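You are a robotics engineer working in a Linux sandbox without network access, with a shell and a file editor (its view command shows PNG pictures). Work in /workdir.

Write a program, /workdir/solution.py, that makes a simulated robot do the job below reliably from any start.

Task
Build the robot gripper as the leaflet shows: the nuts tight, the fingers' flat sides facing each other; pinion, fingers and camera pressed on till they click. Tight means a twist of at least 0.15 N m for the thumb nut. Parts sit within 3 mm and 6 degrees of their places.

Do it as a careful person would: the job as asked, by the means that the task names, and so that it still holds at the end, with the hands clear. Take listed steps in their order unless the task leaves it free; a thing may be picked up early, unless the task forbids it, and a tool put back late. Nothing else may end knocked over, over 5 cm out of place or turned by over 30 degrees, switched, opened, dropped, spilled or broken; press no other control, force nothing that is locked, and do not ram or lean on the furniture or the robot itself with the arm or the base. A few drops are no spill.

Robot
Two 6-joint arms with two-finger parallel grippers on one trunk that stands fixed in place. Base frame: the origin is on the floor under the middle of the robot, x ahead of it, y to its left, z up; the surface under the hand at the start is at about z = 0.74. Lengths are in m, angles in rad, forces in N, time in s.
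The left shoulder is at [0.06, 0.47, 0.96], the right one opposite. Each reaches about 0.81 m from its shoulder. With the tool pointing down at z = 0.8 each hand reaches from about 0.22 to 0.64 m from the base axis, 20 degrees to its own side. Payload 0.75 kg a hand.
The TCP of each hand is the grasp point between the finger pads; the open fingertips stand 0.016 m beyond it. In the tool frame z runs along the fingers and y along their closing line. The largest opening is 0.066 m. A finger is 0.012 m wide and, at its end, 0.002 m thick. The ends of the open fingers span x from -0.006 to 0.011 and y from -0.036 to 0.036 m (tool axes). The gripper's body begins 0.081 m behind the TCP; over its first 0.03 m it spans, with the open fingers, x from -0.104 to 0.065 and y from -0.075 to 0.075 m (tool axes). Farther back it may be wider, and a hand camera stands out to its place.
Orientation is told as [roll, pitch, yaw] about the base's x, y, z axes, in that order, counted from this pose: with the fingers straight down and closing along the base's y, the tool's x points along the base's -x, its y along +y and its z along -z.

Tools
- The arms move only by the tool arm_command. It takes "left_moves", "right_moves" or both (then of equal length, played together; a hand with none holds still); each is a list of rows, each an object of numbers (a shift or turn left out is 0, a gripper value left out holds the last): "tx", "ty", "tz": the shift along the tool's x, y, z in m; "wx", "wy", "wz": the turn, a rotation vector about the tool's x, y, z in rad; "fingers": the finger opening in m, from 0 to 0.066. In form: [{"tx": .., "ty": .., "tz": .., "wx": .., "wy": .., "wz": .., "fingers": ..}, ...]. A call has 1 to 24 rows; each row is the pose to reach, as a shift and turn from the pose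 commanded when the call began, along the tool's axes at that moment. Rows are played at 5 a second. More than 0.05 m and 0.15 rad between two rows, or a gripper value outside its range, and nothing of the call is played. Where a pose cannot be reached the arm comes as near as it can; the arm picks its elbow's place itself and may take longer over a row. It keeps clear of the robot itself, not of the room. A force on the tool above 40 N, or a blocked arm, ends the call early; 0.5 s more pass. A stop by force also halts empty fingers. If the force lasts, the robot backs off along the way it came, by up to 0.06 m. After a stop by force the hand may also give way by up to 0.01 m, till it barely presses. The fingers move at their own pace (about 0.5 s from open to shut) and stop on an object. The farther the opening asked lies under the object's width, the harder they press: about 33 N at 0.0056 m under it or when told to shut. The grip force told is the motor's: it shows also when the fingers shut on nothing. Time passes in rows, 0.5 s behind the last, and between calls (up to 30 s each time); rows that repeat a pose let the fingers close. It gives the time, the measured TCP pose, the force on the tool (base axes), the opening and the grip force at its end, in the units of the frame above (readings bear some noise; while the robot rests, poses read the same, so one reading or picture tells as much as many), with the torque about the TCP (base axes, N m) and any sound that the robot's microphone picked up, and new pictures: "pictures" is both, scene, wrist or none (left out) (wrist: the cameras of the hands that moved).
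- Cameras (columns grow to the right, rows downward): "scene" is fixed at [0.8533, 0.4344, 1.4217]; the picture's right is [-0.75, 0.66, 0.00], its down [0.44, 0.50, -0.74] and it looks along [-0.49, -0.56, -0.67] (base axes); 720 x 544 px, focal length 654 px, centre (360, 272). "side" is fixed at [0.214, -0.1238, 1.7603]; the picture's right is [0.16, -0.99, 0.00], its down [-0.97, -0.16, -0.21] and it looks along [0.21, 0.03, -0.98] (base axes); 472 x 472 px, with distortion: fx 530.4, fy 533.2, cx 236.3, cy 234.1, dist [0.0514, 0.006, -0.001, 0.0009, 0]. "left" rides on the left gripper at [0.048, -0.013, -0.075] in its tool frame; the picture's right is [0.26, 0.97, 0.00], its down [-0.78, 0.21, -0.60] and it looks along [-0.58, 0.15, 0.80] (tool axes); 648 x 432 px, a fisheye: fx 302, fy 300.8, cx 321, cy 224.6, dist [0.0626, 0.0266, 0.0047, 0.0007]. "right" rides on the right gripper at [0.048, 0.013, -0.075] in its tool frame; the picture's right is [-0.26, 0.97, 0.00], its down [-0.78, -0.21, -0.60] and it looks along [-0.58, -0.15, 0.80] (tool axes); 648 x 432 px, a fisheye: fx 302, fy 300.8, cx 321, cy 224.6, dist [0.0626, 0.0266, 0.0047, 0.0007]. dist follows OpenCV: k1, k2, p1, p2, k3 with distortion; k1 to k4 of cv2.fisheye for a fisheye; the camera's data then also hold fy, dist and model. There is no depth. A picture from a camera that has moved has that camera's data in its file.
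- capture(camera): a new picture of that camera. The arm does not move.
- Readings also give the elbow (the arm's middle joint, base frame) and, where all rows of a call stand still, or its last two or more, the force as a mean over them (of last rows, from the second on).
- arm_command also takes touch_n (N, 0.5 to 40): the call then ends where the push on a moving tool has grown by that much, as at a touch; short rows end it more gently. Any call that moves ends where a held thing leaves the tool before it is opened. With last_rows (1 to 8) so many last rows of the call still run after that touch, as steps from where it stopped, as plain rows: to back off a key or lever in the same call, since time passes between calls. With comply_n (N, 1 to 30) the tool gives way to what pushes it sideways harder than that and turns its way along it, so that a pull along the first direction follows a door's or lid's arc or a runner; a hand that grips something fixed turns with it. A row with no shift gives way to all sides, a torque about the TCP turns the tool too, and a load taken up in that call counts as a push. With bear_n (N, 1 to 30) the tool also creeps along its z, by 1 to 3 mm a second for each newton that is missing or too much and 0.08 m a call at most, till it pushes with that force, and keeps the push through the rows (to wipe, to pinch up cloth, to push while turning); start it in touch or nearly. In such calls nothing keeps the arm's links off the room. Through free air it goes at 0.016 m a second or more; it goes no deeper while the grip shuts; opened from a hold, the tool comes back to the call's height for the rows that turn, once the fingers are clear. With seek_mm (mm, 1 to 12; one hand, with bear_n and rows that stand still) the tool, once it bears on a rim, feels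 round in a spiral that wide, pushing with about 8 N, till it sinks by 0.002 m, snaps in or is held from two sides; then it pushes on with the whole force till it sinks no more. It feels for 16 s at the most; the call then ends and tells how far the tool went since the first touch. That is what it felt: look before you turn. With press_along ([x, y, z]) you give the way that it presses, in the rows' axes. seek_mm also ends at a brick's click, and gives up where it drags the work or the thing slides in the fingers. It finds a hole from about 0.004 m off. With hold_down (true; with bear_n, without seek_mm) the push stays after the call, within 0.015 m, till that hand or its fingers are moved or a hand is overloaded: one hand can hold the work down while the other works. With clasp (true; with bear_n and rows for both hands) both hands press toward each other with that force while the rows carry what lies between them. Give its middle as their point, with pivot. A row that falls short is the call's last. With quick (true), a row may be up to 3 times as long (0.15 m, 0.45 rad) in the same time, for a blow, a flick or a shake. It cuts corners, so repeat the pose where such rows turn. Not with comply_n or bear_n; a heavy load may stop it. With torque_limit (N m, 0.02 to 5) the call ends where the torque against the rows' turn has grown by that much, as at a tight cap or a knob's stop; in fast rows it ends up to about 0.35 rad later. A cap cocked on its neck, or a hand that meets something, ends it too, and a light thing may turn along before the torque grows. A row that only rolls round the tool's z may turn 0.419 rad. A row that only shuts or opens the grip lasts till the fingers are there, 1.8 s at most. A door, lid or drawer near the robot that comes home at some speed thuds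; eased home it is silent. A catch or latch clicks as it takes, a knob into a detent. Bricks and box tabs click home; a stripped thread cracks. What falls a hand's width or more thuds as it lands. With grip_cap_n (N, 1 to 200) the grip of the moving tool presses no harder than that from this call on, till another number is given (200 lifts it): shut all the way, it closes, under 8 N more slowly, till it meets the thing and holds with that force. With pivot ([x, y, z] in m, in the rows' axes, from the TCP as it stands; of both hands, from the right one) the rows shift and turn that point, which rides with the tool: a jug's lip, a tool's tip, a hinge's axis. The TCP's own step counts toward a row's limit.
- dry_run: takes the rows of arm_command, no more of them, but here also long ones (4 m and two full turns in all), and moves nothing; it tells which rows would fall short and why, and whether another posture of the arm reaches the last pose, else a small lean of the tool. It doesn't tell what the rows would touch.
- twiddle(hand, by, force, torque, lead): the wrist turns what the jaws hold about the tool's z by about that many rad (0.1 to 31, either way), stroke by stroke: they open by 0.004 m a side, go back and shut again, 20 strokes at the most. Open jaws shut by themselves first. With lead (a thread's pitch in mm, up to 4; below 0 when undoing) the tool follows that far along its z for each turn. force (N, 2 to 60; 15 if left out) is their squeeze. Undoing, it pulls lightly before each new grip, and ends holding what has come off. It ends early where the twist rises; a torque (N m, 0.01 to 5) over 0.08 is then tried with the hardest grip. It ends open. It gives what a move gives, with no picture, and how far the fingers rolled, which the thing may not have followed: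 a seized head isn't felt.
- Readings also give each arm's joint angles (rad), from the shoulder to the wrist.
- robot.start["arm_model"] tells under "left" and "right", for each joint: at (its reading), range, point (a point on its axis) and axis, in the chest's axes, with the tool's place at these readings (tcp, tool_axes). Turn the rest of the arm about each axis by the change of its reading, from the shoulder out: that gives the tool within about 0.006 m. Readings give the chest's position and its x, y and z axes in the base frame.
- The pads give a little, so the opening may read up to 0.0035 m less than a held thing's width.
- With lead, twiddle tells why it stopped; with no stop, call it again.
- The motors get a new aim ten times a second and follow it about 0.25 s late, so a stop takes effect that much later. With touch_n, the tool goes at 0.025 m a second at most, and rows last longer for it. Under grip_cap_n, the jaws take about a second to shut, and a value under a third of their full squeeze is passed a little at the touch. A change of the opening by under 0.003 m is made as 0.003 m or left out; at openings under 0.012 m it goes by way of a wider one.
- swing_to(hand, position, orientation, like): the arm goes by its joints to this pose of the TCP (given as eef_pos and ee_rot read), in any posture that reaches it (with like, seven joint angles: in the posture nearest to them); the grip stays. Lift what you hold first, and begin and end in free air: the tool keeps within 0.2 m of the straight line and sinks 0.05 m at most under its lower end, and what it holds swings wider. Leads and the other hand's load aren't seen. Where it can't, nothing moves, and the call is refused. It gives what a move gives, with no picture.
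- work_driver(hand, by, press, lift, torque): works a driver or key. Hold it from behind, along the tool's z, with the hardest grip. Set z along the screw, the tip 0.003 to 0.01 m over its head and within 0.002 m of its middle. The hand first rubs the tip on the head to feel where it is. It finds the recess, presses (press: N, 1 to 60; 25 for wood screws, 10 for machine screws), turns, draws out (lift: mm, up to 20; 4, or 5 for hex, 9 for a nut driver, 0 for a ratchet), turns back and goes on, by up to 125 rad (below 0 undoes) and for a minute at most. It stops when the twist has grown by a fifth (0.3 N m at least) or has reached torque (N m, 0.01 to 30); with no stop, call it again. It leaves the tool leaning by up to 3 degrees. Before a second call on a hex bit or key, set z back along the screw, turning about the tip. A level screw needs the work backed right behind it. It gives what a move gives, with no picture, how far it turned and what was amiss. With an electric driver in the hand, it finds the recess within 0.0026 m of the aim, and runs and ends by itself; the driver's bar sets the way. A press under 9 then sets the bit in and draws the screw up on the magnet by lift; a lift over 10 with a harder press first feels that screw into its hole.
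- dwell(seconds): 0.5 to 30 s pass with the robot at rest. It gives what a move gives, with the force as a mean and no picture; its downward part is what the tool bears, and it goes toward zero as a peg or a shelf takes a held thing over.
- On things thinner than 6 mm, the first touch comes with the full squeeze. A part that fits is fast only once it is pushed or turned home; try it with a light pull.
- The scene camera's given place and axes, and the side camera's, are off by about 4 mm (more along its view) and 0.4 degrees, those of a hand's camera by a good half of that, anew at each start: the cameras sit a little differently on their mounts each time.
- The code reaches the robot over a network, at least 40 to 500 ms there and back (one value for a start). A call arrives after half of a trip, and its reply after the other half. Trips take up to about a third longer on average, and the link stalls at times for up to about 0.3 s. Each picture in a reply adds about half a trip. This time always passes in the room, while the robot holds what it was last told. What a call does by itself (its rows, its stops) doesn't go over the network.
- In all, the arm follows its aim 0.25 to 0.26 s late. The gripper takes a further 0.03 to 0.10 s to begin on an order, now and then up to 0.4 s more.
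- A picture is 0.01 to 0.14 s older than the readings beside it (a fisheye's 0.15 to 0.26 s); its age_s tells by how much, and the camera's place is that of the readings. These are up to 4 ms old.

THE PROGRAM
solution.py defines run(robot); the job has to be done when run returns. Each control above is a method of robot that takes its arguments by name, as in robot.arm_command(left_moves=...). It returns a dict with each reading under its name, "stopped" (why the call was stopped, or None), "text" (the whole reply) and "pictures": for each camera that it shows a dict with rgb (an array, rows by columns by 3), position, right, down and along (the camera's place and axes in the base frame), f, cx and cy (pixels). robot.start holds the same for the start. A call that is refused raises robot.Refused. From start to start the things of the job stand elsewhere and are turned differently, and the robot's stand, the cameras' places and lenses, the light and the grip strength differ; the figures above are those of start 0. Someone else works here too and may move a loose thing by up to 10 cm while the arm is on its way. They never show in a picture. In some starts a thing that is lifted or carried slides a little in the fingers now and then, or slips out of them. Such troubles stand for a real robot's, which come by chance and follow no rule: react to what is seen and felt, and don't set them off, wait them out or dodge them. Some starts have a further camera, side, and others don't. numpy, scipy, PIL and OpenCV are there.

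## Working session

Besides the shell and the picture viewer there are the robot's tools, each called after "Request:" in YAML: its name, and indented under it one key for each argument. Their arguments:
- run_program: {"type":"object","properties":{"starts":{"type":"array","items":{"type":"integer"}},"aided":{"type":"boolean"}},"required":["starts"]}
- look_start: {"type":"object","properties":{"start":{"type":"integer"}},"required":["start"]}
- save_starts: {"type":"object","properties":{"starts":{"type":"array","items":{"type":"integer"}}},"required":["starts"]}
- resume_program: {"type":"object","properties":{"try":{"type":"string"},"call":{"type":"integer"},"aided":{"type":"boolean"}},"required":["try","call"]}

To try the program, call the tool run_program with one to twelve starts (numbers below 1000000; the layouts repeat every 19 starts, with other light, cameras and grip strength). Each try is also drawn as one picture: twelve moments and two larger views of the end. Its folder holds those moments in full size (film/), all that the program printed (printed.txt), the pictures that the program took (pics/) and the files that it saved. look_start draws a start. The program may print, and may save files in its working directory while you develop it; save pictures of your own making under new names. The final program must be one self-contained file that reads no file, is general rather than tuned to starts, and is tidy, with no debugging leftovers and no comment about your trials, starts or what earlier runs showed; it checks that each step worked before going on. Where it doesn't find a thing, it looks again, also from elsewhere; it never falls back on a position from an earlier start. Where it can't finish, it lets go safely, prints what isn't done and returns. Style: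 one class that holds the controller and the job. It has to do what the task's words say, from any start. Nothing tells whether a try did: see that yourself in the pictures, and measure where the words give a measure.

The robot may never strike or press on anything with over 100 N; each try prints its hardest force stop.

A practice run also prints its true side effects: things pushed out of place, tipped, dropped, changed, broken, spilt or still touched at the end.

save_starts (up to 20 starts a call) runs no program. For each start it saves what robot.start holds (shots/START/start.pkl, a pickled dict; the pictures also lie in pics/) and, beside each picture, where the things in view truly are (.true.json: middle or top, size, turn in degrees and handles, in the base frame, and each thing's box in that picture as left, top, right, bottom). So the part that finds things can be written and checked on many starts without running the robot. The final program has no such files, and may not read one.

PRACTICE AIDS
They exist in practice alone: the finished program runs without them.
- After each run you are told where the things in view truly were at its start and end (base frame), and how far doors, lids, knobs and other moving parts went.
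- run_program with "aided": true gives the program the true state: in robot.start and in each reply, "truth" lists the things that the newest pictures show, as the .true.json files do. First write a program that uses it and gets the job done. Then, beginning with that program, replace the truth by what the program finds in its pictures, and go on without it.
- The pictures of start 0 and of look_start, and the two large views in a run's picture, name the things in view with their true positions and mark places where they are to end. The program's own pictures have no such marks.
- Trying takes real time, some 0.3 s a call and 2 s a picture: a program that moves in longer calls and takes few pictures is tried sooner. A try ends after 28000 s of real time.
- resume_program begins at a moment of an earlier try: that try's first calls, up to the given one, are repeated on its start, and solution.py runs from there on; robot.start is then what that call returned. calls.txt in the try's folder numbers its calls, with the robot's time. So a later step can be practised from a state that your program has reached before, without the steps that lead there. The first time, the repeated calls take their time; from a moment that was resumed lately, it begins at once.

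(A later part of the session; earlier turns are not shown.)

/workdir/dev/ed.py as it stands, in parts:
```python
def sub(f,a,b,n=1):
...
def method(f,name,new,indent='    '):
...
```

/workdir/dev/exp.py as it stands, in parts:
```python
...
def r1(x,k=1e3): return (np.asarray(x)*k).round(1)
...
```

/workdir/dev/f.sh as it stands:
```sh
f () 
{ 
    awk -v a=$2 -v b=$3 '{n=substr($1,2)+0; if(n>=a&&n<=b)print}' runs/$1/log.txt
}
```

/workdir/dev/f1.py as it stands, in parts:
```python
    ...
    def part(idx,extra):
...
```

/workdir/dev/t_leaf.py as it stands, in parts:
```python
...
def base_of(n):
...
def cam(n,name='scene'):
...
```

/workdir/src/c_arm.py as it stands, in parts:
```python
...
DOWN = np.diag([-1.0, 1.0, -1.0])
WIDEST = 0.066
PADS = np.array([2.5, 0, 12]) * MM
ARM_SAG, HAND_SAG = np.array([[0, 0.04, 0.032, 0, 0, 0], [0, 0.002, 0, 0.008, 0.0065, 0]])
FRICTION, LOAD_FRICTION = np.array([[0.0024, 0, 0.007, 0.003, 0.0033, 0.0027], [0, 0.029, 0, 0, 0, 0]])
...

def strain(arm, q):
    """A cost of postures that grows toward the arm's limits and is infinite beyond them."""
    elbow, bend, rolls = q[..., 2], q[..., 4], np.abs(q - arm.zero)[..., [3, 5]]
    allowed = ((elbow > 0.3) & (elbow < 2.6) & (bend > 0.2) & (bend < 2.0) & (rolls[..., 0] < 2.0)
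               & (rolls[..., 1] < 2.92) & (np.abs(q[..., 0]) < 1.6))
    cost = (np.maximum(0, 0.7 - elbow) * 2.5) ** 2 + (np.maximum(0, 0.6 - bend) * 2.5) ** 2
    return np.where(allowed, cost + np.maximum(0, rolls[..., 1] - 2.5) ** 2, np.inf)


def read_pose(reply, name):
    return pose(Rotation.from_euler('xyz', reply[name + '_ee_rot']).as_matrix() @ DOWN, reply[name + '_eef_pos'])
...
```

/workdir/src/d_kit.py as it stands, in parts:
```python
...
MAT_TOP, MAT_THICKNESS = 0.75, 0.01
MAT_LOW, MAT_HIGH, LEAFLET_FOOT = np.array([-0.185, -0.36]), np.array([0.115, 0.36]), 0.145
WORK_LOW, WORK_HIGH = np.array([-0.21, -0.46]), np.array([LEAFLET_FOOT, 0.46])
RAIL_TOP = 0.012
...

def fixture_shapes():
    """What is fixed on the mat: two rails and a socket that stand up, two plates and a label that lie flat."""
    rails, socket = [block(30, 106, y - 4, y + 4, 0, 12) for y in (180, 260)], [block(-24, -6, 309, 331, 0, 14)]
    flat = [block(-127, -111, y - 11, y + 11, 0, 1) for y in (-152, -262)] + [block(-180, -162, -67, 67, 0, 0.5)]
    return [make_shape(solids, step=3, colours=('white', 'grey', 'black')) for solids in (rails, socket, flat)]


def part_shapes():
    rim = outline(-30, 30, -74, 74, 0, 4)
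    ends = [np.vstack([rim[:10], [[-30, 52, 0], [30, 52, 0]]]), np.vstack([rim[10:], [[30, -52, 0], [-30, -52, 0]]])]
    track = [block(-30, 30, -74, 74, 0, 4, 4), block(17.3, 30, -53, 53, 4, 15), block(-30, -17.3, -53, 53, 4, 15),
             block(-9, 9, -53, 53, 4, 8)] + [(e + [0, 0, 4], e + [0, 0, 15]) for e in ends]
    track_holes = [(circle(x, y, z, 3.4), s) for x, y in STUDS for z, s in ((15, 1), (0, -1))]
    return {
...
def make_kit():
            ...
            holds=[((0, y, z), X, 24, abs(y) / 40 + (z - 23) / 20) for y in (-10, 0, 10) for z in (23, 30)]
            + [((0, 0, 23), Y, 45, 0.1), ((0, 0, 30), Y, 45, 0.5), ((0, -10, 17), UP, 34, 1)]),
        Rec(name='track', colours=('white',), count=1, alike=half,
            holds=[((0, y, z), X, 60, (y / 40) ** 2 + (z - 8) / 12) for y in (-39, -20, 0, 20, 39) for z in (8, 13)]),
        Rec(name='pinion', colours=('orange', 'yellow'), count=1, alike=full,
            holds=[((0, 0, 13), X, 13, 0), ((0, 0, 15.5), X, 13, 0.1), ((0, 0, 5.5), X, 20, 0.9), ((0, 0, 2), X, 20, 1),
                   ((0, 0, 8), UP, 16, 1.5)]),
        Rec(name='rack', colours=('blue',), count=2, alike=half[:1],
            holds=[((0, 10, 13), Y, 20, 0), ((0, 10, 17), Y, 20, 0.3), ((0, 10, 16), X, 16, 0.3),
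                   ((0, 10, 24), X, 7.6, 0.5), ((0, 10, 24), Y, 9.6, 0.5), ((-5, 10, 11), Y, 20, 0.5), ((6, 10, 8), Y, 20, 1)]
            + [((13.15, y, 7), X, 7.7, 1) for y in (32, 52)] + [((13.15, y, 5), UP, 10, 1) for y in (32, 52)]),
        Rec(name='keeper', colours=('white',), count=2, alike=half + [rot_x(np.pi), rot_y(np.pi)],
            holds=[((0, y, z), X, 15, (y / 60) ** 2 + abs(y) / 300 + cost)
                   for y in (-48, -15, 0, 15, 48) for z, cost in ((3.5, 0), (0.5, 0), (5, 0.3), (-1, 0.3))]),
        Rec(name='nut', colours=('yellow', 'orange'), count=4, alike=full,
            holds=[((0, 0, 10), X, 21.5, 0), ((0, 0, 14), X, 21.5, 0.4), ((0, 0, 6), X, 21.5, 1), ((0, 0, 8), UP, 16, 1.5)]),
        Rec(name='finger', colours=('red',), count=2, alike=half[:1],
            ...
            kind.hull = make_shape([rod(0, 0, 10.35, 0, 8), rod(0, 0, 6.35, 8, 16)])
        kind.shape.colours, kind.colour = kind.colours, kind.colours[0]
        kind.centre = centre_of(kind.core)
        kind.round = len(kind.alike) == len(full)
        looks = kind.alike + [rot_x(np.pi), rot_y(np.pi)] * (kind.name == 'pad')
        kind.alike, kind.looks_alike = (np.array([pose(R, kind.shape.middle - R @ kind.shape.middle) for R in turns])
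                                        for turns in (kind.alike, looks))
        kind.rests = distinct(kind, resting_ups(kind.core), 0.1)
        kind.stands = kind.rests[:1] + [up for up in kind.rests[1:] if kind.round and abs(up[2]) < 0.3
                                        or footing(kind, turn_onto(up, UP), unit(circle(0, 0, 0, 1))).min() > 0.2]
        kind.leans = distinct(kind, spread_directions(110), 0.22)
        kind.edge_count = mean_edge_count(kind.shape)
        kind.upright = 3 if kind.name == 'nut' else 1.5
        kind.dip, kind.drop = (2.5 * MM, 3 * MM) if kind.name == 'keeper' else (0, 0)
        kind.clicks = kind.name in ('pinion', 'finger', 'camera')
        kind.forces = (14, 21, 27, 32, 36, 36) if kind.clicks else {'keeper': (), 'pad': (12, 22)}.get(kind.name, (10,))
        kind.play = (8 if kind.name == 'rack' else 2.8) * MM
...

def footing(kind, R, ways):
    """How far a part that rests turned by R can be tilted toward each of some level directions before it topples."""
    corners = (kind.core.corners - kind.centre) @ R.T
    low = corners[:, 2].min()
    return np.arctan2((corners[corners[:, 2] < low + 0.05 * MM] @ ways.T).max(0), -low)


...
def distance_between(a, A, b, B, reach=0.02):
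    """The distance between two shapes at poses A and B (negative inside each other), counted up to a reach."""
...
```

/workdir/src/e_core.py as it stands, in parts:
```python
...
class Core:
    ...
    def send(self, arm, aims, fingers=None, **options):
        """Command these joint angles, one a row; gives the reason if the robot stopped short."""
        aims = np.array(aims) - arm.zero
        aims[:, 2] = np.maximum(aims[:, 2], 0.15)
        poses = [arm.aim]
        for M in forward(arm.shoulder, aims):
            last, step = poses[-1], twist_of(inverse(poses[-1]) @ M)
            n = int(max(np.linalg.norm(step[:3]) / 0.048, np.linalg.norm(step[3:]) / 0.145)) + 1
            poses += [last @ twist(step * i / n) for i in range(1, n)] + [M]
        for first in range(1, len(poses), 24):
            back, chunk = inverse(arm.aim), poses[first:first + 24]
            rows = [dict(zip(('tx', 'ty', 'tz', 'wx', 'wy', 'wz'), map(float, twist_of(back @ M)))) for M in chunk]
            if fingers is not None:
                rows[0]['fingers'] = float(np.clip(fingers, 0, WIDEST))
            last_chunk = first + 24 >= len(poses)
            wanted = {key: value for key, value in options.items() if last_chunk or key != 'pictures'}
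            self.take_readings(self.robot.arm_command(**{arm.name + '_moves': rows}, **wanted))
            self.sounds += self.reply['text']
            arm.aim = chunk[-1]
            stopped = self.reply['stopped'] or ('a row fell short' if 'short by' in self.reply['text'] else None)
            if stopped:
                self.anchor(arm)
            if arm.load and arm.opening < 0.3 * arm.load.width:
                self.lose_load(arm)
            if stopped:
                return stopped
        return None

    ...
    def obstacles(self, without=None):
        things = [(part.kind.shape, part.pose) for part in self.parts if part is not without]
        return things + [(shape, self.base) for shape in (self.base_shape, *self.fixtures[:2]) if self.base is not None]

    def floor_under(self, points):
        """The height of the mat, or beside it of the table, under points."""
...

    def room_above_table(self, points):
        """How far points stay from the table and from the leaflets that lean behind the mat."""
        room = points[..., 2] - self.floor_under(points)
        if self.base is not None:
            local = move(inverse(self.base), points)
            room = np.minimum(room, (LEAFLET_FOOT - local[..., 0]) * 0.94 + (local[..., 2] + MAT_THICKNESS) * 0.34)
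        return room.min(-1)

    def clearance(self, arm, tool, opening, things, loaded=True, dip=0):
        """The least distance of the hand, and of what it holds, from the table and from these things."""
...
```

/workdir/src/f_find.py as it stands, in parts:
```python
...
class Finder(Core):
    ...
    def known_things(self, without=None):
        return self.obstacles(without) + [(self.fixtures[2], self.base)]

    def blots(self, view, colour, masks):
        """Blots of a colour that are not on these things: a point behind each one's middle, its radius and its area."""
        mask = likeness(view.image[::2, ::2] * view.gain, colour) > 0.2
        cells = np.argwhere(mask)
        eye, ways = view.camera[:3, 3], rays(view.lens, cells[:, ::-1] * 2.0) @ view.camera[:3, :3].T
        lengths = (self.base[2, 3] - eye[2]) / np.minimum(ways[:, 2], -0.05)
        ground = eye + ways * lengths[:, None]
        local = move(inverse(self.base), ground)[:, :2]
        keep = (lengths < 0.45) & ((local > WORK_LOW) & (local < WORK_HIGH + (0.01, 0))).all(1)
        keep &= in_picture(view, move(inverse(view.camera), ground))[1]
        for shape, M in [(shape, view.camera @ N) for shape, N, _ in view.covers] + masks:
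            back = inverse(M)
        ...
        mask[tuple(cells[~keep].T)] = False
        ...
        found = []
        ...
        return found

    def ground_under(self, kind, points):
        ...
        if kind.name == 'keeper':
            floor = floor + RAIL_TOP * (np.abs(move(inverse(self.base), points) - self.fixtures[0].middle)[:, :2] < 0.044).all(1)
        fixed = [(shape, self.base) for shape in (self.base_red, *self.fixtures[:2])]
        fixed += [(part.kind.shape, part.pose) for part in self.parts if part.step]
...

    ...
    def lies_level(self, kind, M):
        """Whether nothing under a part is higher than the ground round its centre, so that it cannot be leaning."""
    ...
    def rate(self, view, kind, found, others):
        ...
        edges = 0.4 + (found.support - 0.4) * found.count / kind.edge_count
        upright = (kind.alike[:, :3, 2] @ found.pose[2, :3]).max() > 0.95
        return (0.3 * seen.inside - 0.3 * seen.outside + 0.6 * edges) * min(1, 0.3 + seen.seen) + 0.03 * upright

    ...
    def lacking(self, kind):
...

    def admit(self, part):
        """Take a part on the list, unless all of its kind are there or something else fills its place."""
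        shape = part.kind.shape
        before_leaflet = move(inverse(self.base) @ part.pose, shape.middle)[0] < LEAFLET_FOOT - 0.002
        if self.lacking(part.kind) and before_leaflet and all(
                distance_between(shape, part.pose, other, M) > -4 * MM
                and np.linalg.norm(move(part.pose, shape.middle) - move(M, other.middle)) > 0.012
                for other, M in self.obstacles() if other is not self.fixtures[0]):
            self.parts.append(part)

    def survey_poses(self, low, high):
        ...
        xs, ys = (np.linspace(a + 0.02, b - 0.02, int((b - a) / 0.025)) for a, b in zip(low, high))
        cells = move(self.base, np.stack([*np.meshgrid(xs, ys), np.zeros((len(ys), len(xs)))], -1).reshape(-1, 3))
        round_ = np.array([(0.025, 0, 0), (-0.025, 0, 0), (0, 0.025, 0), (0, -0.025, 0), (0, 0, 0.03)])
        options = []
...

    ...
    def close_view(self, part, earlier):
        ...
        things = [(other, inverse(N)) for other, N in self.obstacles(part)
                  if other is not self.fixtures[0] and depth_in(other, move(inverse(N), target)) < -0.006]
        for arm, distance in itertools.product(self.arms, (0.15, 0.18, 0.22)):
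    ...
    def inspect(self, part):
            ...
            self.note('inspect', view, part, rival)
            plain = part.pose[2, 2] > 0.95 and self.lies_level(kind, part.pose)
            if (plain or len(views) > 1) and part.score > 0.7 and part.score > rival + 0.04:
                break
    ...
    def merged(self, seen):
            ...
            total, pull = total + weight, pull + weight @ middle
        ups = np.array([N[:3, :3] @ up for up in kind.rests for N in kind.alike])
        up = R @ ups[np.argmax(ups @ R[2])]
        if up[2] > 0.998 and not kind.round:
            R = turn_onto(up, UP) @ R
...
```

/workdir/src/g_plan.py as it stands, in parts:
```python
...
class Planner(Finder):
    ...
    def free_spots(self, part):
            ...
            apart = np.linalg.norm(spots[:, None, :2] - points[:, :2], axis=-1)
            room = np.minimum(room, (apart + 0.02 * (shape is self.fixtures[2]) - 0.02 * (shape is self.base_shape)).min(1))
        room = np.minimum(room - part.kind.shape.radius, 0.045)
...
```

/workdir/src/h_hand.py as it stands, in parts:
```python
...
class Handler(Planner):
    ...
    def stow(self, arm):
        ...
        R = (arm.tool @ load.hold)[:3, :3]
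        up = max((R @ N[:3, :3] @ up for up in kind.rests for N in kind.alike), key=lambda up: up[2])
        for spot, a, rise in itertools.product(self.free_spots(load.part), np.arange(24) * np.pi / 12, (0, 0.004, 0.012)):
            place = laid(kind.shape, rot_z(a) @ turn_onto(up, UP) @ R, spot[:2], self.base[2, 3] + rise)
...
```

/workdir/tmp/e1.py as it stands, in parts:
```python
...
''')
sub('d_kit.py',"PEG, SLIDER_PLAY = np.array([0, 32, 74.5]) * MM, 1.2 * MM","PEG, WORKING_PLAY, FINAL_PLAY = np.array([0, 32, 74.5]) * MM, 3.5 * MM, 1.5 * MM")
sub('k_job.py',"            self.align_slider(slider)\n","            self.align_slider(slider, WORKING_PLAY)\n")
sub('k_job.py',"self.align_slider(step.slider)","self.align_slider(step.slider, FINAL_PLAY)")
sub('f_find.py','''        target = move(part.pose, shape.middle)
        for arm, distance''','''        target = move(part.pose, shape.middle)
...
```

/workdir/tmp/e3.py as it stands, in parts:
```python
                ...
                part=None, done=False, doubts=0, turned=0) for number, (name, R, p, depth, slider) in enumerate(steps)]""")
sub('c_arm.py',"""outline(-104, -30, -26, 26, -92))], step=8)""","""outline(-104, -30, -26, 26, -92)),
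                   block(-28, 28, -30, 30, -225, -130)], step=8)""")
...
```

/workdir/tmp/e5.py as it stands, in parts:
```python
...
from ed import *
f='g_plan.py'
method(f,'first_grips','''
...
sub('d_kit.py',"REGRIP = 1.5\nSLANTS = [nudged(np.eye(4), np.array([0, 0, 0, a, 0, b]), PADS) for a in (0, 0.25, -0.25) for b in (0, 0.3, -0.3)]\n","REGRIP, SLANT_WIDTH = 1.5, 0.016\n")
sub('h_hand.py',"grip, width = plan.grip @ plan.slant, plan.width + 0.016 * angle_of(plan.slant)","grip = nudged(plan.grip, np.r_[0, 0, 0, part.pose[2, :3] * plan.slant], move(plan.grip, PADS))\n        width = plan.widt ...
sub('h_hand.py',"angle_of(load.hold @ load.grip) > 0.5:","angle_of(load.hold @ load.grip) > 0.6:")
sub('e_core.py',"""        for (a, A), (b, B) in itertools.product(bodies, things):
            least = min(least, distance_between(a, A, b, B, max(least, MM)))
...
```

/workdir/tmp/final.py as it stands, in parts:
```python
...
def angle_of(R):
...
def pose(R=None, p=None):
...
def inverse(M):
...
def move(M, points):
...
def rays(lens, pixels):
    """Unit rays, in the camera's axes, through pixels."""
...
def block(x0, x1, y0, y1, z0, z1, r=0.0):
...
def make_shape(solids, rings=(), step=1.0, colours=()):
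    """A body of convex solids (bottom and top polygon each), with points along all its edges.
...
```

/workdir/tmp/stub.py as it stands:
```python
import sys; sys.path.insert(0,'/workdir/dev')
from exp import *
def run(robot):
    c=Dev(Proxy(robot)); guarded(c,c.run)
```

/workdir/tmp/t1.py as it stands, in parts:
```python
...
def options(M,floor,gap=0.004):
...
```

View /workdir/tmp/a.png

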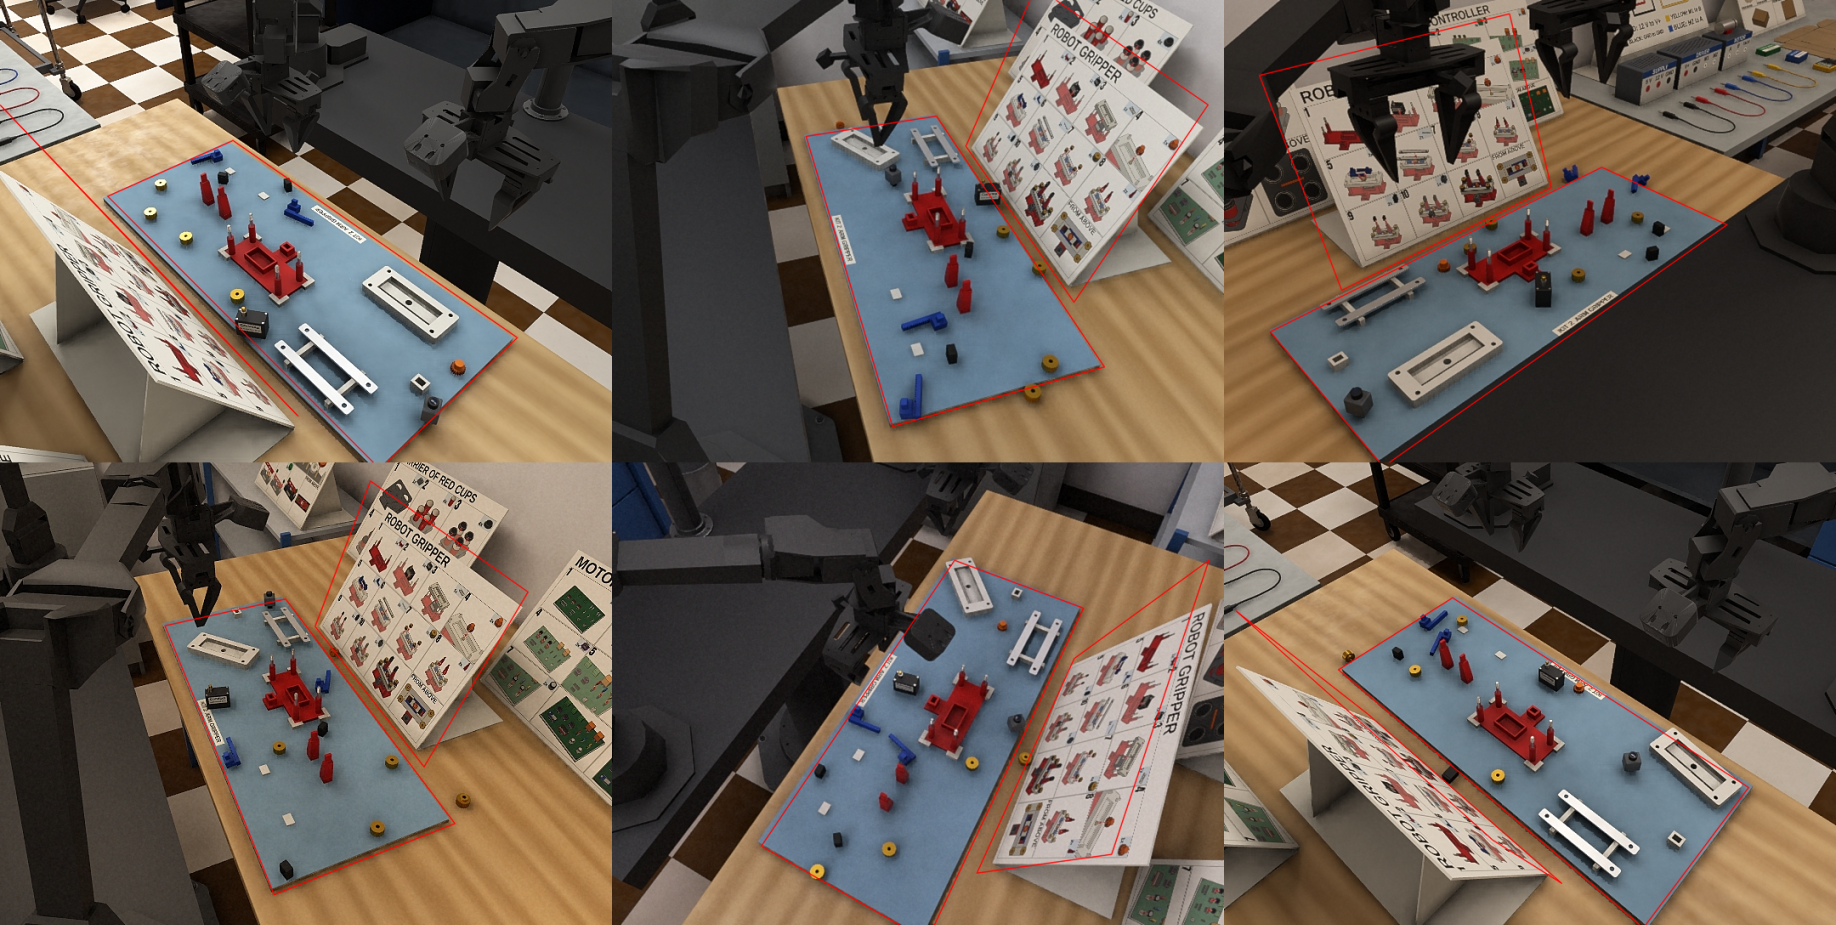

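```bash
cd /workdir; python - <<'E'
import sys; sys.path.insert(0,'/workdir/dev')
from t_leaf import *
D={0:([(346,500)],[(179,445)]),1:([(546,340),(424,172)],[(695,176),(482,65)]),7:([(160,313),(381,219)],[(75,104)]),12:([(492,336),(372,194)],[(614,176),(451,54)]),13:([(448,473),(542,235)],[(635,475),(705,167)]),17:([(376,487)],[(202,486),(15,240)]),11:([(434,441)],[(606,372),(714,155)])}
for n,(feet,tops) in D.items():
    L,C,im=cam(n); b=base_of(n); out=[]
    for pxs,z in((feet,0.742),(tops,1.0)):
      for px in pxs:
        w=C[:3,:3]@rays(L,np.array(px,float)); p=C[:3,3]+w*(z-C[2,3])/w[2]; out.append(r1(p-b).round().tolist())
    print(n,r1(b).round(),out)
E
```

```text
0 [ 464. -100.  750.] [[153.0, 243.0, -8.0], [307.0, 238.0, 250.0]]
1 [464.   0. 750.] [[156.0, -213.0, -8.0], [152.0, 226.0, -8.0], [266.0, -246.0, 250.0], [169.0, 88.0, 250.0]]
7 [ 414. -150.  750.] [[172.0, 183.0, -8.0], [145.0, -231.0, -8.0], [340.0, 169.0, 250.0]]
12 [464.   0. 750.] [[153.0, -195.0, -8.0], [140.0, 226.0, -8.0], [292.0, -205.0, 250.0], [291.0, 229.0, 250.0]]
13 [ 464. -100.  750.] [[158.0, -212.0, -8.0], [141.0, 223.0, -8.0], [314.0, -203.0, 250.0], [293.0, 218.0, 250.0]]
17 [464.   0. 750.] [[151.0, 210.0, -8.0], [330.0, 169.0, 250.0], [295.0, -213.0, 250.0]]
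11 [464. 100. 750.] [[128.0, -241.0, -8.0], [280.0, -253.0, 250.0], [297.0, 169.0, 250.0]]
```

```bash
cd /workdir; . dev/f.sh; f 035_start17 30 75 | cut -c1-190 | grep -v "hold sup\|assembly"| head -50; grep TROUBLE runs/035_start17/log.txt | cut -c1-120; cat dev/t_plan.py
```

```text
[32 120] survey 9
[32 120] ready rms 0.66 [460.4  -2.5 750.5   0.    0.   -0.2] 16 [('nut', np.float64(0.67))]
[32 120] ck ready 32
[33 142] inspect nut 1.00 rival 0.82 tilt 0 [88. 45.  8.] #1
[33 142] MOVE nut left down [22, 22] elbow [np.float64(0.67), np.float64(0.76)] w 22 [ 0.  0. 10.]
[34 154] hover 1.00 [-1.4  1.5  0.5  0.5 -0.   0. ] #2
[35 156] down [ 1.  -0.3  0.2  0.2  0.1 -0. ]
[36 157] shut left [-0.3  0.7  0.4 -0.1  0.2  0.1] open 20.4 of 21.5 25.2
[42 173] inspect pad 0.96 rival 0.89 tilt 90 [133. -22.  -4.] #5
[44 182] inspect pad 0.95 rival 0.67 tilt 90 [133. -22.  -4.] #6
[44 182] open end 0.74 2
[44 182] MOVE pad right down [30, 29] elbow [np.float64(0.0), np.float64(1.86)] w 18 [ 0.  3. 11.]
[45 188] hover 0.79 [-2.8 -1.  -1.9  1.   1.1 -0.5] #7
[46 190] down [-1.2  0.4 -2.7 -0.2 -0.3  0.1]
[48 193] down [-2.8 -0.  -3.1 -0.3 -0.5  0.2]
[51 196] anchor right True [0 0 0 0 0 0]
[51 196] TROUBLE the right arm was stopped: stopped in row 3 (right hand): the force on the tool passed its limit at 40 N (the readings are from after the stop); the commanded pose is now th
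[54 201] inspect pad 0.97 rival 0.62 tilt 90 [132. -25.  -4.] #8
[55 206] inspect pad 0.95 rival 0.60 tilt 90 [132. -25.  -4.] #9
[55 206] open end 0.62 2
[56 212] inspect servo 0.86 rival 0.76 tilt 0 [-132.  -31.   25.] #10
[56 212] MOVE servo right final [15, 15] elbow [np.float64(0.77), np.float64(0.73)] w 24 [ 0.  0. 23.]
[57 218] hover 0.98 [-0.3 -0.6  0.7 -0.   0.2 -0. ] #11
[58 220] down [-0.2  0.2 -0.6 -0.  -0.   0.1]
[59 222] shut right [-0.2  0.3  1.5  0.1  0.2  0.1] open 23.1 of 24.0 25.2
[60 224] ck held0 60
[63 235] TRY servo 1 [-1.5  0.7] aim [0. 0.] z 7.1 [-0.3  0.4  0.1] enc 808.6 Fz 2.2 bias [ 1.2 -0.5  1.6] 
[64 238] TRY servo 2 [ 2.9 -1. ] aim [0. 0.] z 0.5 [ 0.  -0.2 -0.6] enc 801.2 Fz 9.1 bias [-0.3 -0.   1.6] 
[65 241] TRY servo 3 [-0.3  0.2] aim [0. 0.] z -4.6 [ 0.2 -0.2 -0.1] enc 796.5 Fz 2.6 bias [-0.2 -0.   1.6] 
[67 244] SINK left -0.0 F [ 5.4  5.1 11.2] [ 3 22  7 -3 -4 -1] 
[68 245] PRESS 10 dz 0.1 F [-0.2 -0.4  9.8] 
[69 246] HOME [0.2 0.3 0.6] [ 0.1 -0.  -0.5] F [ 9.9 10.2  1.1] False
[72 250] PLACED servo sup 0.84 n 299 fill 0.55 [0.1 0.2 0.9] [ 0.4  0.3 -0.6] #24
[72 250] DONE 0 servo cpu 72 mem 237
[72 250] ck done0 72
[73 254] inspect pad 0.94 rival 0.61 tilt 90 [133. -24.  -4.] #25
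[74 260] inspect pad 0.92 rival 0.75 tilt 90 [133. -24.  -4.] #26
[74 260] open end 0.90 2
[51 196] TROUBLE the right arm was stopped: stopped in row 3 (right hand): the force on the tool passed its limit at 40 
[77 273] TROUBLE the track is not where it was seen
[170 516] TROUBLE the keeper does not go home
[313 904] TROUBLE the nut slipped out of the fingers
[653 1926] TROUBLE no grip takes the pad to its place
[668 1980] TROUBLE no grip takes the pad to its place
[683 2028] TROUBLE no grip takes the pad to its place
[697 2079] TROUBLE no grip takes the pad to its place
[714 2136] TROUBLE no grip takes the pad to its place
import sys; sys.path.insert(0,'/workdir/dev')
from dbg import *
from multiprocessing import Pool
import io,contextlib
cv2.setNumThreads(1)
class T(Planner):
    def note(s,tag,*a):
        if tag=='plan': s.cost=a
    def close_view(s,part,earlier):
        m=move(part.pose,part.kind.shape.middle); v=sorted([c for c in s.C if NAMES[c[0]['name']]==part.kind.name],key=lambda c:np.linalg.norm(m-c[0]['centre']))[:2]
        return unpack(v[len(earlier)%2][1])
def fail(): raise Trouble()
def job(r):
    o=io.StringIO()
    with contextlib.redirect_stdout(o):
        n=int(r.split('start')[1]); c=T(FakeRobot(n)); c.base,S,c.C,Tr=pickle.load(open(r+'/data.pkl','rb'))
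        f='/workdir/tmp/stock%d.pkl'%n
        if not os.path.exists(f):
            t=time.process_time(); c.take_stock([unpack(d) for d in S]); print('stock',n,len(c.parts),'%.0fs'%(time.process_time()-t))
            for p in c.parts:
                if not c.inspect(p): print('  not confirmed',p.kind.name)
            compare(c.parts,truth_of(n)); pickle.dump([(p.kind.name,p.pose) for p in c.parts],open(f,'wb'))
        c.parts=[Rec(kind=c.kit[k],pose=M,step=None,shunned=[],failures=0) for k,M in pickle.load(open(f,'rb'))]
        if 'noplan' in sys.argv: return o.getvalue()
        print('start',n,end=': '); t=time.process_time()
        tl=lambda M,P:np.degrees(np.arccos(np.clip(-(M@P.grip)[2,2],-1,1)))
        for part in c.parts:
            st=[s for s in c.steps if s.name==part.kind.name][-1]
            if c.gets_hemmed_in(part,st):
                try: P=c.plan(part,st,False) or fail(); print('EARLY',st.name,(move(inverse(c.base),part.pose[:3,3])*1e3).round()[:2],'%s%d>%d'%(P.arm.name[0]+('~%.2f '%P.slant if P.slant else ''),tl(part.pose,P),tl(P.place,P)),(move(inverse(c.base),P.rest[:3,3])*1e3).round()[:2],end='; '); part.pose=P.rest
                except Trouble: print('EARLYFAIL',st.name,end='; ')
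        for st in c.steps:
            part=next((p for p in c.parts if p.kind.name==st.name and not p.step),None)
            if part is None: continue
            out=''; t1=time.process_time()
            for i in range(5):
                try: P=c.plan(part,st) or fail()
                except Trouble as e: out+='FAIL'; pickle.dump((c.base,[(p.kind.name,p.pose,p is part) for p in c.parts],st.place,st.depth),open('/workdir/tmp/fail_%d_%s.pkl'%(n,st.name),'wb')); part.pose=c.base@st.place; break
                out+='%s%d>%d'%(P.arm.name[0]+('~%.2f '%P.slant if P.slant else ''),tl(part.pose,P),tl(P.place,P))+(' ' if not P.final else ' c%.1f'%c.cost[0]); big=max(tl(part.pose,P),tl(P.place,P))>40; part.pose=P.rest
                if P.final: break
            part.step=st; st.part=part
            if 'FAIL' in out or i>1 or big or time.process_time()-t1>15: print('%s[%s %.0fs]'%(st.name,out,time.process_time()-t1),end=' ')
        print('%.0fs'%(time.process_time()-t))
    return o.getvalue()
if __name__=='__main__':
    sel=[a for a in sys.argv[1:] if a.isdigit()]
    rs=[r for r in sorted(glob.glob('/workdir/runs/014_*')) if not sel or r.split('start')[1] in sel]
    for x in Pool(2).imap(job,rs): print(x,end='',flush=True)
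```

```bash
cd /workdir; . dev/f.sh; for n in 4 2 7 10 1 3 8 12 13; do echo == $n; grep TROUBLE runs/035_start$n/log.txt | cut -c1-90; done; echo; for n in 4 2 7; do grep -B5 "did not close" runs/035_start$n/log.txt | cut -c1-170; echo; done; f 035_start17 150 172 | grep -v "hold sup\|assembly\|slider" | cut -c1-150
```

```text
== 4
[113 333] TROUBLE the fingers did not close on the rack as they should
[119 343] TROUBLE the fingers did not close on the rack as they should
== 2
[553 1698] TROUBLE the fingers did not close on the pad as they should
== 7
[79 294] TROUBLE the fingers did not close on the pinion as they should
[173 620] TROUBLE no rack was found
[216 795] TROUBLE no rack was found
[230 855] TROUBLE no grip takes the rack to its place
[277 1046] TROUBLE no rack was found
[322 1216] TROUBLE no rack was found
[366 1380] TROUBLE no rack was found
[412 1563] TROUBLE no rack was found
[416 1582] TROUBLE no grip takes the rack to its place
== 10
[37 176] TROUBLE the right arm was stopped: a row fell short
[816 2524] TROUBLE the camera does not go on
== 1
[63 231] TROUBLE the track slipped out of the fingers
[138 467] TROUBLE the track does not go on
[721 2160] TROUBLE the pad does not go on
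== 3
[145 513] TROUBLE the pinion does not go on
[738 2331] TROUBLE the camera does not go on
== 8
[35 167] TROUBLE the nut is not where it was seen
[50 213] TROUBLE the nut is not where it was seen
== 12
[112 391] TROUBLE the track does not go on
[171 590] TROUBLE the track does not go on
[238 774] TROUBLE the rack is not where it was seen
[629 1923] TROUBLE no nut was found
[671 2056] TROUBLE no nut was found
[716 2211] TROUBLE no nut was found
[760 2357] TROUBLE no nut was found
[803 2488] TROUBLE no nut was found
[845 2629] TROUBLE no nut was found
== 13
[471 1520] TROUBLE no grip takes the nut to its place
[488 1590] TROUBLE no grip takes the nut to its place
[503 1652] TROUBLE no grip takes the nut to its place
[518 1710] TROUBLE no grip takes the nut to its place
[534 1774] TROUBLE no grip takes the nut to its place
[550 1840] TROUBLE no grip takes the nut to its place
[566 1907] TROUBLE no grip takes the nut to its place
[581 1972] TROUBLE no grip takes the nut to its place
[599 2046] TROUBLE no grip takes the nut to its place

[110 325] inspect rack 1.10 rival 0.65 tilt 13 [ -90. -165.   13.] #61
[110 325] MOVE rack left final [20, 15] elbow [np.float64(0.63), np.float64(0.69)] w 16 [ 0. 10. 16.]
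[111 330] hover 1.02 [ 0.1  0.1  0.2  0.3  0.7 -0.1] #62
[112 332] down [ 0.6 -0.4  0.3 -0.   0.3 -0. ]
[113 333] shut left [-0.5  0.3  0.  -0.   0.1  0.1] open 23.9 of 16.0 33.0
[113 333] TROUBLE the fingers did not close on the rack as they should
[116 337] inspect rack 1.02 rival 0.54 tilt 13 [ -95. -165.   13.] #63
[116 337] MOVE rack left final [20, 15] elbow [np.float64(0.64), np.float64(0.69)] w 16 [ 0. 10. 16.]
[117 340] hover 1.02 [ 0.5 -1.2 -0.   0.2  0.6 -0.2] #64
[118 342] down [ 0.9 -0.6  0.3 -0.1  0.2  0.1]
[119 343] shut left [ 0.4  1.4  0.1  0.1 -0.   0.2] open 23.9 of 16.0 32.7
[119 343] TROUBLE the fingers did not close on the rack as they should

[550 1682] open end 1.52 2
[550 1682] MOVE pad right final [0, 0] elbow [np.float64(1.6), np.float64(0.91)] w 18 [ 0.  0. 11.]
[551 1690] hover 0.80 [ 1.1 -0.7 -0.8 -3.4  1.2  0.7] #234
[552 1692] down [-0.  -0.1  0.6  0.   0.1 -0.1]
[553 1698] shut right [ 1.2  4.1  0.2  0.  -0.2 -0.3] open 29.2 of 18.0 27.5
[553 1698] TROUBLE the fingers did not close on the pad as they should

[75 279] inspect pinion 0.94 rival 0.68 tilt 0 [58. 92.  8.] #31
[75 279] MOVE pinion right final [0, 0] elbow [np.float64(0.61), np.float64(1.33)] w 13 [ 0.  0. 13.]
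[77 291] hover 0.87 [-0.1  0.2 -0.9 -0.  -0.6  0. ] #32
[78 293] down [-0.3  1.1 -0.4 -0.  -0.1 -0.1]
[79 294] shut right [-2.1  2.7  3.  -0.5 -0.2 -0.1] open 15.6 of 13.0 32.4
[79 294] TROUBLE the fingers did not close on the pinion as they should

[151 461] PLACED rack sup 0.64 n 225 fill 0.87 [-0.  -0.   0.4] [-0.2  0.8 -0.3] #97
[151 461] DONE 4 rack cpu 106 mem 248
[151 461] ck done4 151
[154 471] inspect keeper 0.86 rival 0.00 tilt 14 [ 46. 216.  10.] #98
[154 471] MOVE keeper left final [24, 23] elbow [np.float64(1.07), np.float64(0.62)] w 15 [0.  0.  3.5]
[155 482] hover 0.96 [-1.3 -2.   0.1  0.9 -0.8 -0.2] #99
[156 484] down [-0.2 -0.7  0.6  0.5  0.2  0. ]
[157 485] shut left [-0.6 -0.5  2.1  0.   0.  -0.2] open 14.1 of 15.0 24.4
[158 486] ck held5 158
[161 498] TRY keeper 1 [3.4 1.7] aim [0. 0.] z 2.3 [-0.1  1.5 -0.2] enc 837.7 Fz 2.5 bias [-2.8 -0.5  4.5] 
[162 501] TRY keeper 2 [-0.5  1.3] aim [0. 0.] z -8.5 [0.3 0.8 0.2] enc 827.4 Fz 3.0 bias [-2.6 -0.6  4.5] 
[163 503] SINK left 3.0 F [-2.5  3.2  1.2] [-1  2  9  4 -5  4] 
[164 504] HOME [ 0.7 -0.2  8.8] [0.2 0.7 0.1] F [-4.8  3.8  1.6] False
[165 507] TRY keeper 3 [1.7 0.4] aim [0. 0.] z -3.9 [-0.3 -0.2 -0. ] enc 831.5 Fz 3.0 bias [-3.2 -0.8  4.5] 
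[166 509] SINK left 3.7 F [ 1.6 -1.5  5.4] [-2 16 11 -2 -1  8] 
[167 510] HOME [ 3.3 -1.4  4.6] [-0.2 -0.4  0.6] F [-1.4  1.7  1.6] False
[168 513] TRY keeper 4 [0.1 0.9] aim [0. 0.] z -6.2 [0.2 0.1 0. ] enc 828.1 Fz 2.1 bias [-3.3 -1.1  4.5] 
[169 515] SINK left 3.8 F [-4.2  3.1  5.4] [-3 16  9 10 -1 -5] 
[170 516] HOME [ 1.  -1.8  7.9] [-0.2  0.1  0.2] F [ 3.7 -3.6  0.7] False
[170 516] TROUBLE the keeper does not go home
```

```bash
cd /workdir; . dev/f.sh; f 035_start17 158 170 | grep -v "slider" | cut -c1-150; f 035_start2 546 553 | cut -c1-120; python dev/sheet.py 035:17 105-106,109-110,113-114,117-118 400
```

```text
[158 486]   hold sup 0.62 n 310 in 0.80 [ 1.1 -1.7 -1.7  0.1 -0.1 -0. ] #100
[158 486] ck held5 158
[160 495]   hold sup 0.65 n 327 in 0.84 [ 0.3 -0.8 -1.5 -0.3 -0.5 -0. ] #101
[160 495]   assembly sup 0.70 n 509 [ 0.2 -0.3  0.9 -0.3 -0.9  0.2] #102
[161 498]   hold sup 0.72 n 329 in 0.82 [ 0.1 -1.  -0.9  0.5 -0.5  0. ] #103
[161 498]   assembly sup 0.70 n 534 [ 0.   0.1  0.7 -0.3 -0.7  0.3] #104
[161 498] TRY keeper 1 [3.4 1.7] aim [0. 0.] z 2.3 [-0.1  1.5 -0.2] enc 837.7 Fz 2.5 bias [-2.8 -0.5  4.5] 
[162 501]   hold sup 0.79 n 293 in 0.81 [ 0.1 -1.1 -0.4 -0.  -0.5  0.1] #105
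[162 501]   assembly sup 0.62 n 647 [ 0.3  0.2  0.7 -0.3 -0.9  0.2] #106
[162 501] TRY keeper 2 [-0.5  1.3] aim [0. 0.] z -8.5 [0.3 0.8 0.2] enc 827.4 Fz 3.0 bias [-2.6 -0.6  4.5] 
[163 503] SINK left 3.0 F [-2.5  3.2  1.2] [-1  2  9  4 -5  4] 
[164 504]   hold sup 0.74 n 325 in 0.82 [ 0.   0.   0.1 -0.3 -0.4  0. ] #107
[164 504]   assembly sup 0.67 n 532 [-0.8  0.3  0.4 -0.2 -0.3  0.3] #108
[164 504] HOME [ 0.7 -0.2  8.8] [0.2 0.7 0.1] F [-4.8  3.8  1.6] False
[165 507]   hold sup 0.74 n 244 in 0.82 [-0.1  0.   0.3  0.  -0.1  0. ] #109
[165 507]   assembly sup 0.73 n 381 [-0.4  0.3  0.6 -0.1 -0.7  0.3] #110
[165 507] TRY keeper 3 [1.7 0.4] aim [0. 0.] z -3.9 [-0.3 -0.2 -0. ] enc 831.5 Fz 3.0 bias [-3.2 -0.8  4.5] 
[166 509] SINK left 3.7 F [ 1.6 -1.5  5.4] [-2 16 11 -2 -1  8] 
[167 510]   hold sup 0.78 n 208 in 0.81 [ 0.   0.   0.3 -0.5 -0.1  0.2] #111
[167 510]   assembly sup 0.64 n 388 [-0.1  0.3  0.5 -0.1 -0.7  0.5] #112
[167 510] HOME [ 3.3 -1.4  4.6] [-0.2 -0.4  0.6] F [-1.4  1.7  1.6] False
[168 513]   hold sup 0.82 n 200 in 0.82 [-0.   0.1  0.1  0.   0.  -0. ] #113
[168 513]   assembly sup 0.65 n 551 [-0.4  0.5  0.  -0.1 -0.8  0.6] #114
[168 513] TRY keeper 4 [0.1 0.9] aim [0. 0.] z -6.2 [0.2 0.1 0. ] enc 828.1 Fz 2.1 bias [-3.3 -1.1  4.5] 
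[169 515] SINK left 3.8 F [-4.2  3.1  5.4] [-3 16  9 10 -1 -5] 
[170 516]   hold sup 0.72 n 239 in 0.81 [ 0.   0.2  0.1 -0.3  0.   0. ] #115
[170 516]   assembly sup 0.73 n 383 [ 1.6 -1.1  0.7 -0.4 -1.1  0.6] #116
[170 516] HOME [ 1.  -1.8  7.9] [-0.2  0.1  0.2] F [ 3.7 -3.6  0.7] False
[170 516] TROUBLE the keeper does not go home
[548 1675] inspect pad 0.95 rival 0.93 tilt 0 [ -35. -170.   11.] #232
[550 1682] inspect pad 0.91 rival 0.87 tilt 0 [ -35. -169.   11.] #233
[550 1682] open end 1.52 2
[550 1682] MOVE pad right final [0, 0] elbow [np.float64(1.6), np.float64(0.91)] w 18 [ 0.  0. 11.]
[551 1690] hover 0.80 [ 1.1 -0.7 -0.8 -3.4  1.2  0.7] #234
[552 1692] down [-0.  -0.1  0.6  0.   0.1 -0.1]
[553 1698] shut right [ 1.2  4.1  0.2  0.  -0.2 -0.3] open 29.2 of 18.0 27.5
[553 1698] TROUBLE the fingers did not close on the pad as they should
```

View /workdir/tmp/a.png

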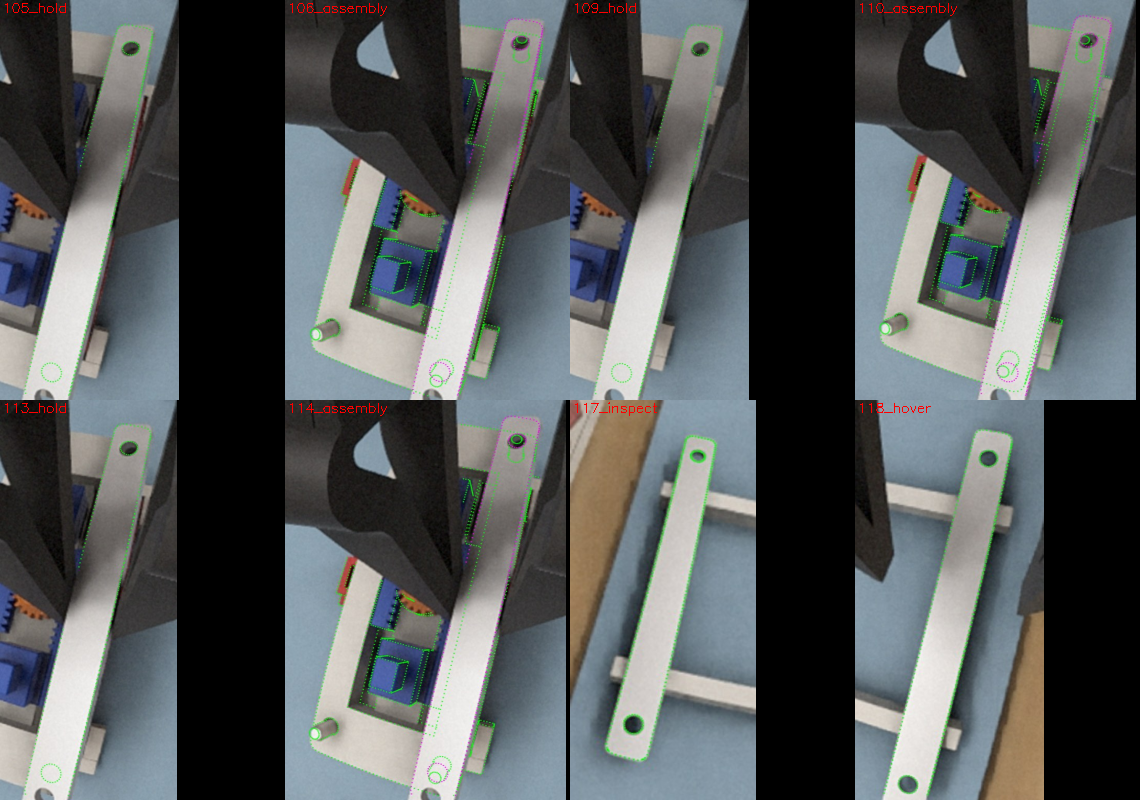

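```bash
cd /workdir; cp tmp/stub.py solution.py; cp -r src tmp/src_035; python - <<'E'
import sys; sys.path.insert(0,'dev')
from ed import *
# arm limits
method('c_arm.py','strain','''
def strain(arm, q):
    """A cost of postures that grows toward the arm's limits and is infinite beyond them."""
    elbow, bend, rolls = q[..., 2], q[..., 4], np.abs(q - arm.zero)[..., [3, 5]]
    allowed = ((elbow > 0.3) & (elbow < 2.6) & (bend > 0.2) & (bend < 2.0) & (rolls[..., 0] < 2.0)
               & (rolls[..., 1] < 2.92) & (np.abs(q[..., 0]) < 1.6) & (q[..., 1] - arm.zero[1] < -0.17))
    cost = sum(np.maximum(0, excess) ** 2 for excess in (
        (0.7 - elbow) * 2.5, (0.55 - elbow) * 7, (0.6 - bend) * 2.5, rolls[..., 1] - 2.5))
    return np.where(allowed, cost, np.inf)
''','')
# fixtures, leaflet
sub('d_kit.py','''MAT_LOW, MAT_HIGH, LEAFLET_FOOT = np.array([-0.185, -0.36]), np.array([0.115, 0.36]), 0.145
WORK_LOW, WORK_HIGH = np.array([-0.21, -0.46]), np.array([LEAFLET_FOOT, 0.46])''','''MAT_LOW, MAT_HIGH = np.array([-0.185, -0.36]), np.array([0.115, 0.36])
WORK_LOW, WORK_HIGH = np.array([-0.21, -0.46]), np.array([0.2, 0.46])''')
method('d_kit.py','fixture_shapes','''
def fixture_shapes():
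    """What is fixed on the mat: the holders of the keepers, the camera and the fingers, and what lies flat."""
    solids = dict(rails=[block(30, 106, y - 4, y + 4, 0, 12) for y in (180, 260)], socket=[block(-24, -6, 309, 331, 0, 14)],
                  pegs=[block(-34.5, -27, y - 3.7, y + 3.7, 0, 8) for y in (-155, -210)],
                  flat=[block(-127, -111, y - 11, y + 11, 0, 1) for y in (-152, -262)] + [block(-180, -162, -67, 67, 0, 0.5)])
    return Rec(**{name: make_shape(own, step=3, colours=('white', 'grey', 'black')) for name, own in solids.items()})


def before_leaflet(points):
    """How far points in the base's axes stay from the leaflet, which leans back behind the middle of the mat."""
    return np.maximum((0.15 - points[..., 0]) * 0.92 + (points[..., 2] + MAT_THICKNESS) * 0.39, np.abs(points[..., 1]) - 0.25)
''','')
sub('d_kit.py',"((0, 10, 16), X, 16, 0.3)","((0, 10, 17.5), X, 16, 0.3)")
sub('d_kit.py',"        kind.stands =","        kind.ups = np.array([N[:3, :3] @ up for up in kind.rests for N in kind.alike])\n        kind.stands =")
sub('e_core.py','''        return things + [(shape, self.base) for shape in (self.base_shape, *self.fixtures[:2]) if self.base is not None]''',
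'''        fixed = (self.base_shape, self.fixtures.rails, self.fixtures.socket, self.fixtures.pegs)
        return things + [(shape, self.base) for shape in fixed if self.base is not None]''')
method('e_core.py','room_above_table','''
    def room_above_table(self, points):
        """How far points stay from the table, from the robot's own bench and from the leaflet."""
        bench = (points - self.arms[0].shoulder - BENCH_EDGE)[..., ::2].max(-1)
        room = np.minimum(points[..., 2] - self.floor_under(points), bench)
        if self.base is not None:
            room = np.minimum(room, before_leaflet(move(inverse(self.base), points)))
        return room.min(-1)
''')
sub('c_arm.py',"WIDEST = 0.066\n","WIDEST = 0.066\nBENCH_EDGE = np.array([0.135, 0, -0.09])\n")
sub('e_core.py','''        for first in range(1, len(poses), 24):
            back, chunk = inverse(arm.aim), poses[first:first + 24]
''','''        del poses[0]
        while poses:
            back = inverse(arm.aim)
            chunk = list(itertools.takewhile(lambda M: angle_of(back @ M) < 3, poses[:24]))
            del poses[:len(chunk)]
''')
sub('e_core.py','''            last_chunk = first + 24 >= len(poses)
            wanted = {key: value for key, value in options.items() if last_chunk or key != 'pictures'}''','''            wanted = {key: value for key, value in options.items() if not poses or key != 'pictures'}''')
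sub('f_find.py','[(self.fixtures[2], self.base)]','[(self.fixtures.flat, self.base)]')
sub('f_find.py','''        local = move(inverse(self.base), ground)[:, :2]
        keep = (lengths < 0.45) & ((local > WORK_LOW) & (local < WORK_HIGH + (0.01, 0))).all(1)
''','''        local = move(inverse(self.base), ground)
        keep = (lengths < 0.45) & ((local[:, :2] > WORK_LOW) & (local[:, :2] < WORK_HIGH)).all(1) & (before_leaflet(local) > -0.01)
''')
sub('f_find.py','self.fixtures[0].middle','self.fixtures.rails.middle')
sub('f_find.py','(self.base_red, *self.fixtures[:2])','(self.base_red, self.fixtures.rails, self.fixtures.socket)')
method('f_find.py','admit','''
    def admit(self, part):
        """Take a part on the list, unless all of its kind are there or something else fills its place."""
        shape, middle = part.kind.shape, move(part.pose, part.kind.shape.middle)
        if self.lacking(part.kind) and before_leaflet(move(inverse(self.base), middle)) > -0.005 and all(
                distance_between(shape, part.pose, other, M) > -4 * MM and np.linalg.norm(middle - move(M, other.middle)) > 0.012
                for other, M in self.obstacles() if other is not self.fixtures.rails and other is not self.fixtures.pegs):
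            self.parts.append(part)
''')
sub('f_find.py','''        cells = move(self.base, np.stack([*np.meshgrid(xs, ys), np.zeros((len(ys), len(xs)))], -1).reshape(-1, 3))
''','''        cells = np.stack([*np.meshgrid(xs, ys), np.zeros((len(ys), len(xs)))], -1).reshape(-1, 3)
        cells = move(self.base, cells[before_leaflet(cells) > 0.01])
''')
sub('f_find.py','if other is not self.fixtures[0] and depth_in','if other is not self.fixtures.rails and depth_in')
sub('f_find.py','''        upright = (kind.alike[:, :3, 2] @ found.pose[2, :3]).max() > 0.95
        return (0.3 * seen.inside - 0.3 * seen.outside + 0.6 * edges) * min(1, 0.3 + seen.seen) + 0.03 * upright''','''        likely = 0.03 * ((kind.alike[:, :3, 2] @ found.pose[2, :3]).max() > 0.95) - 0.04 * (not at_rest(kind, found.pose))
        return (0.3 * seen.inside - 0.3 * seen.outside + 0.6 * edges) * min(1, 0.3 + seen.seen) + likely''')
sub('d_kit.py','def footing(','''def at_rest(kind, M):
    return (kind.ups @ M[2, :3]).max() > 0.995


def footing(''')
sub('f_find.py','''            plain = part.pose[2, 2] > 0.95 and self.lies_level(kind, part.pose)
''','''            plain = part.pose[2, 2] > 0.95 and part.score > 0.82 and at_rest(kind, part.pose) and self.lies_level(kind, part.pose)
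''')
sub('f_find.py','''        ups = np.array([N[:3, :3] @ up for up in kind.rests for N in kind.alike])
        up = R @ ups[np.argmax(ups @ R[2])]
''','''        up = R @ kind.ups[np.argmax(kind.ups @ R[2])]
''')
sub('h_hand.py','''        up = max((R @ N[:3, :3] @ up for up in kind.rests for N in kind.alike), key=lambda up: up[2])
''','''        up = R @ kind.ups[np.argmax(kind.ups @ R[2])]
''')
sub('g_plan.py','shape is self.fixtures[2]','shape is self.fixtures.flat')
E
grep -n "fixtures\[" src/*.py dev/*.py; ls runs/014_*/data.pkl | wc -l; ls tmp/stock*
```

```text
12
tmp/stock1.pkl
tmp/stock11.pkl
tmp/stock12.pkl
tmp/stock14.pkl
tmp/stock16.pkl
tmp/stock17.pkl
tmp/stock2.pkl
tmp/stock3.pkl
tmp/stock4.pkl
tmp/stock5.pkl
tmp/stock7.pkl
tmp/stock8.pkl
```

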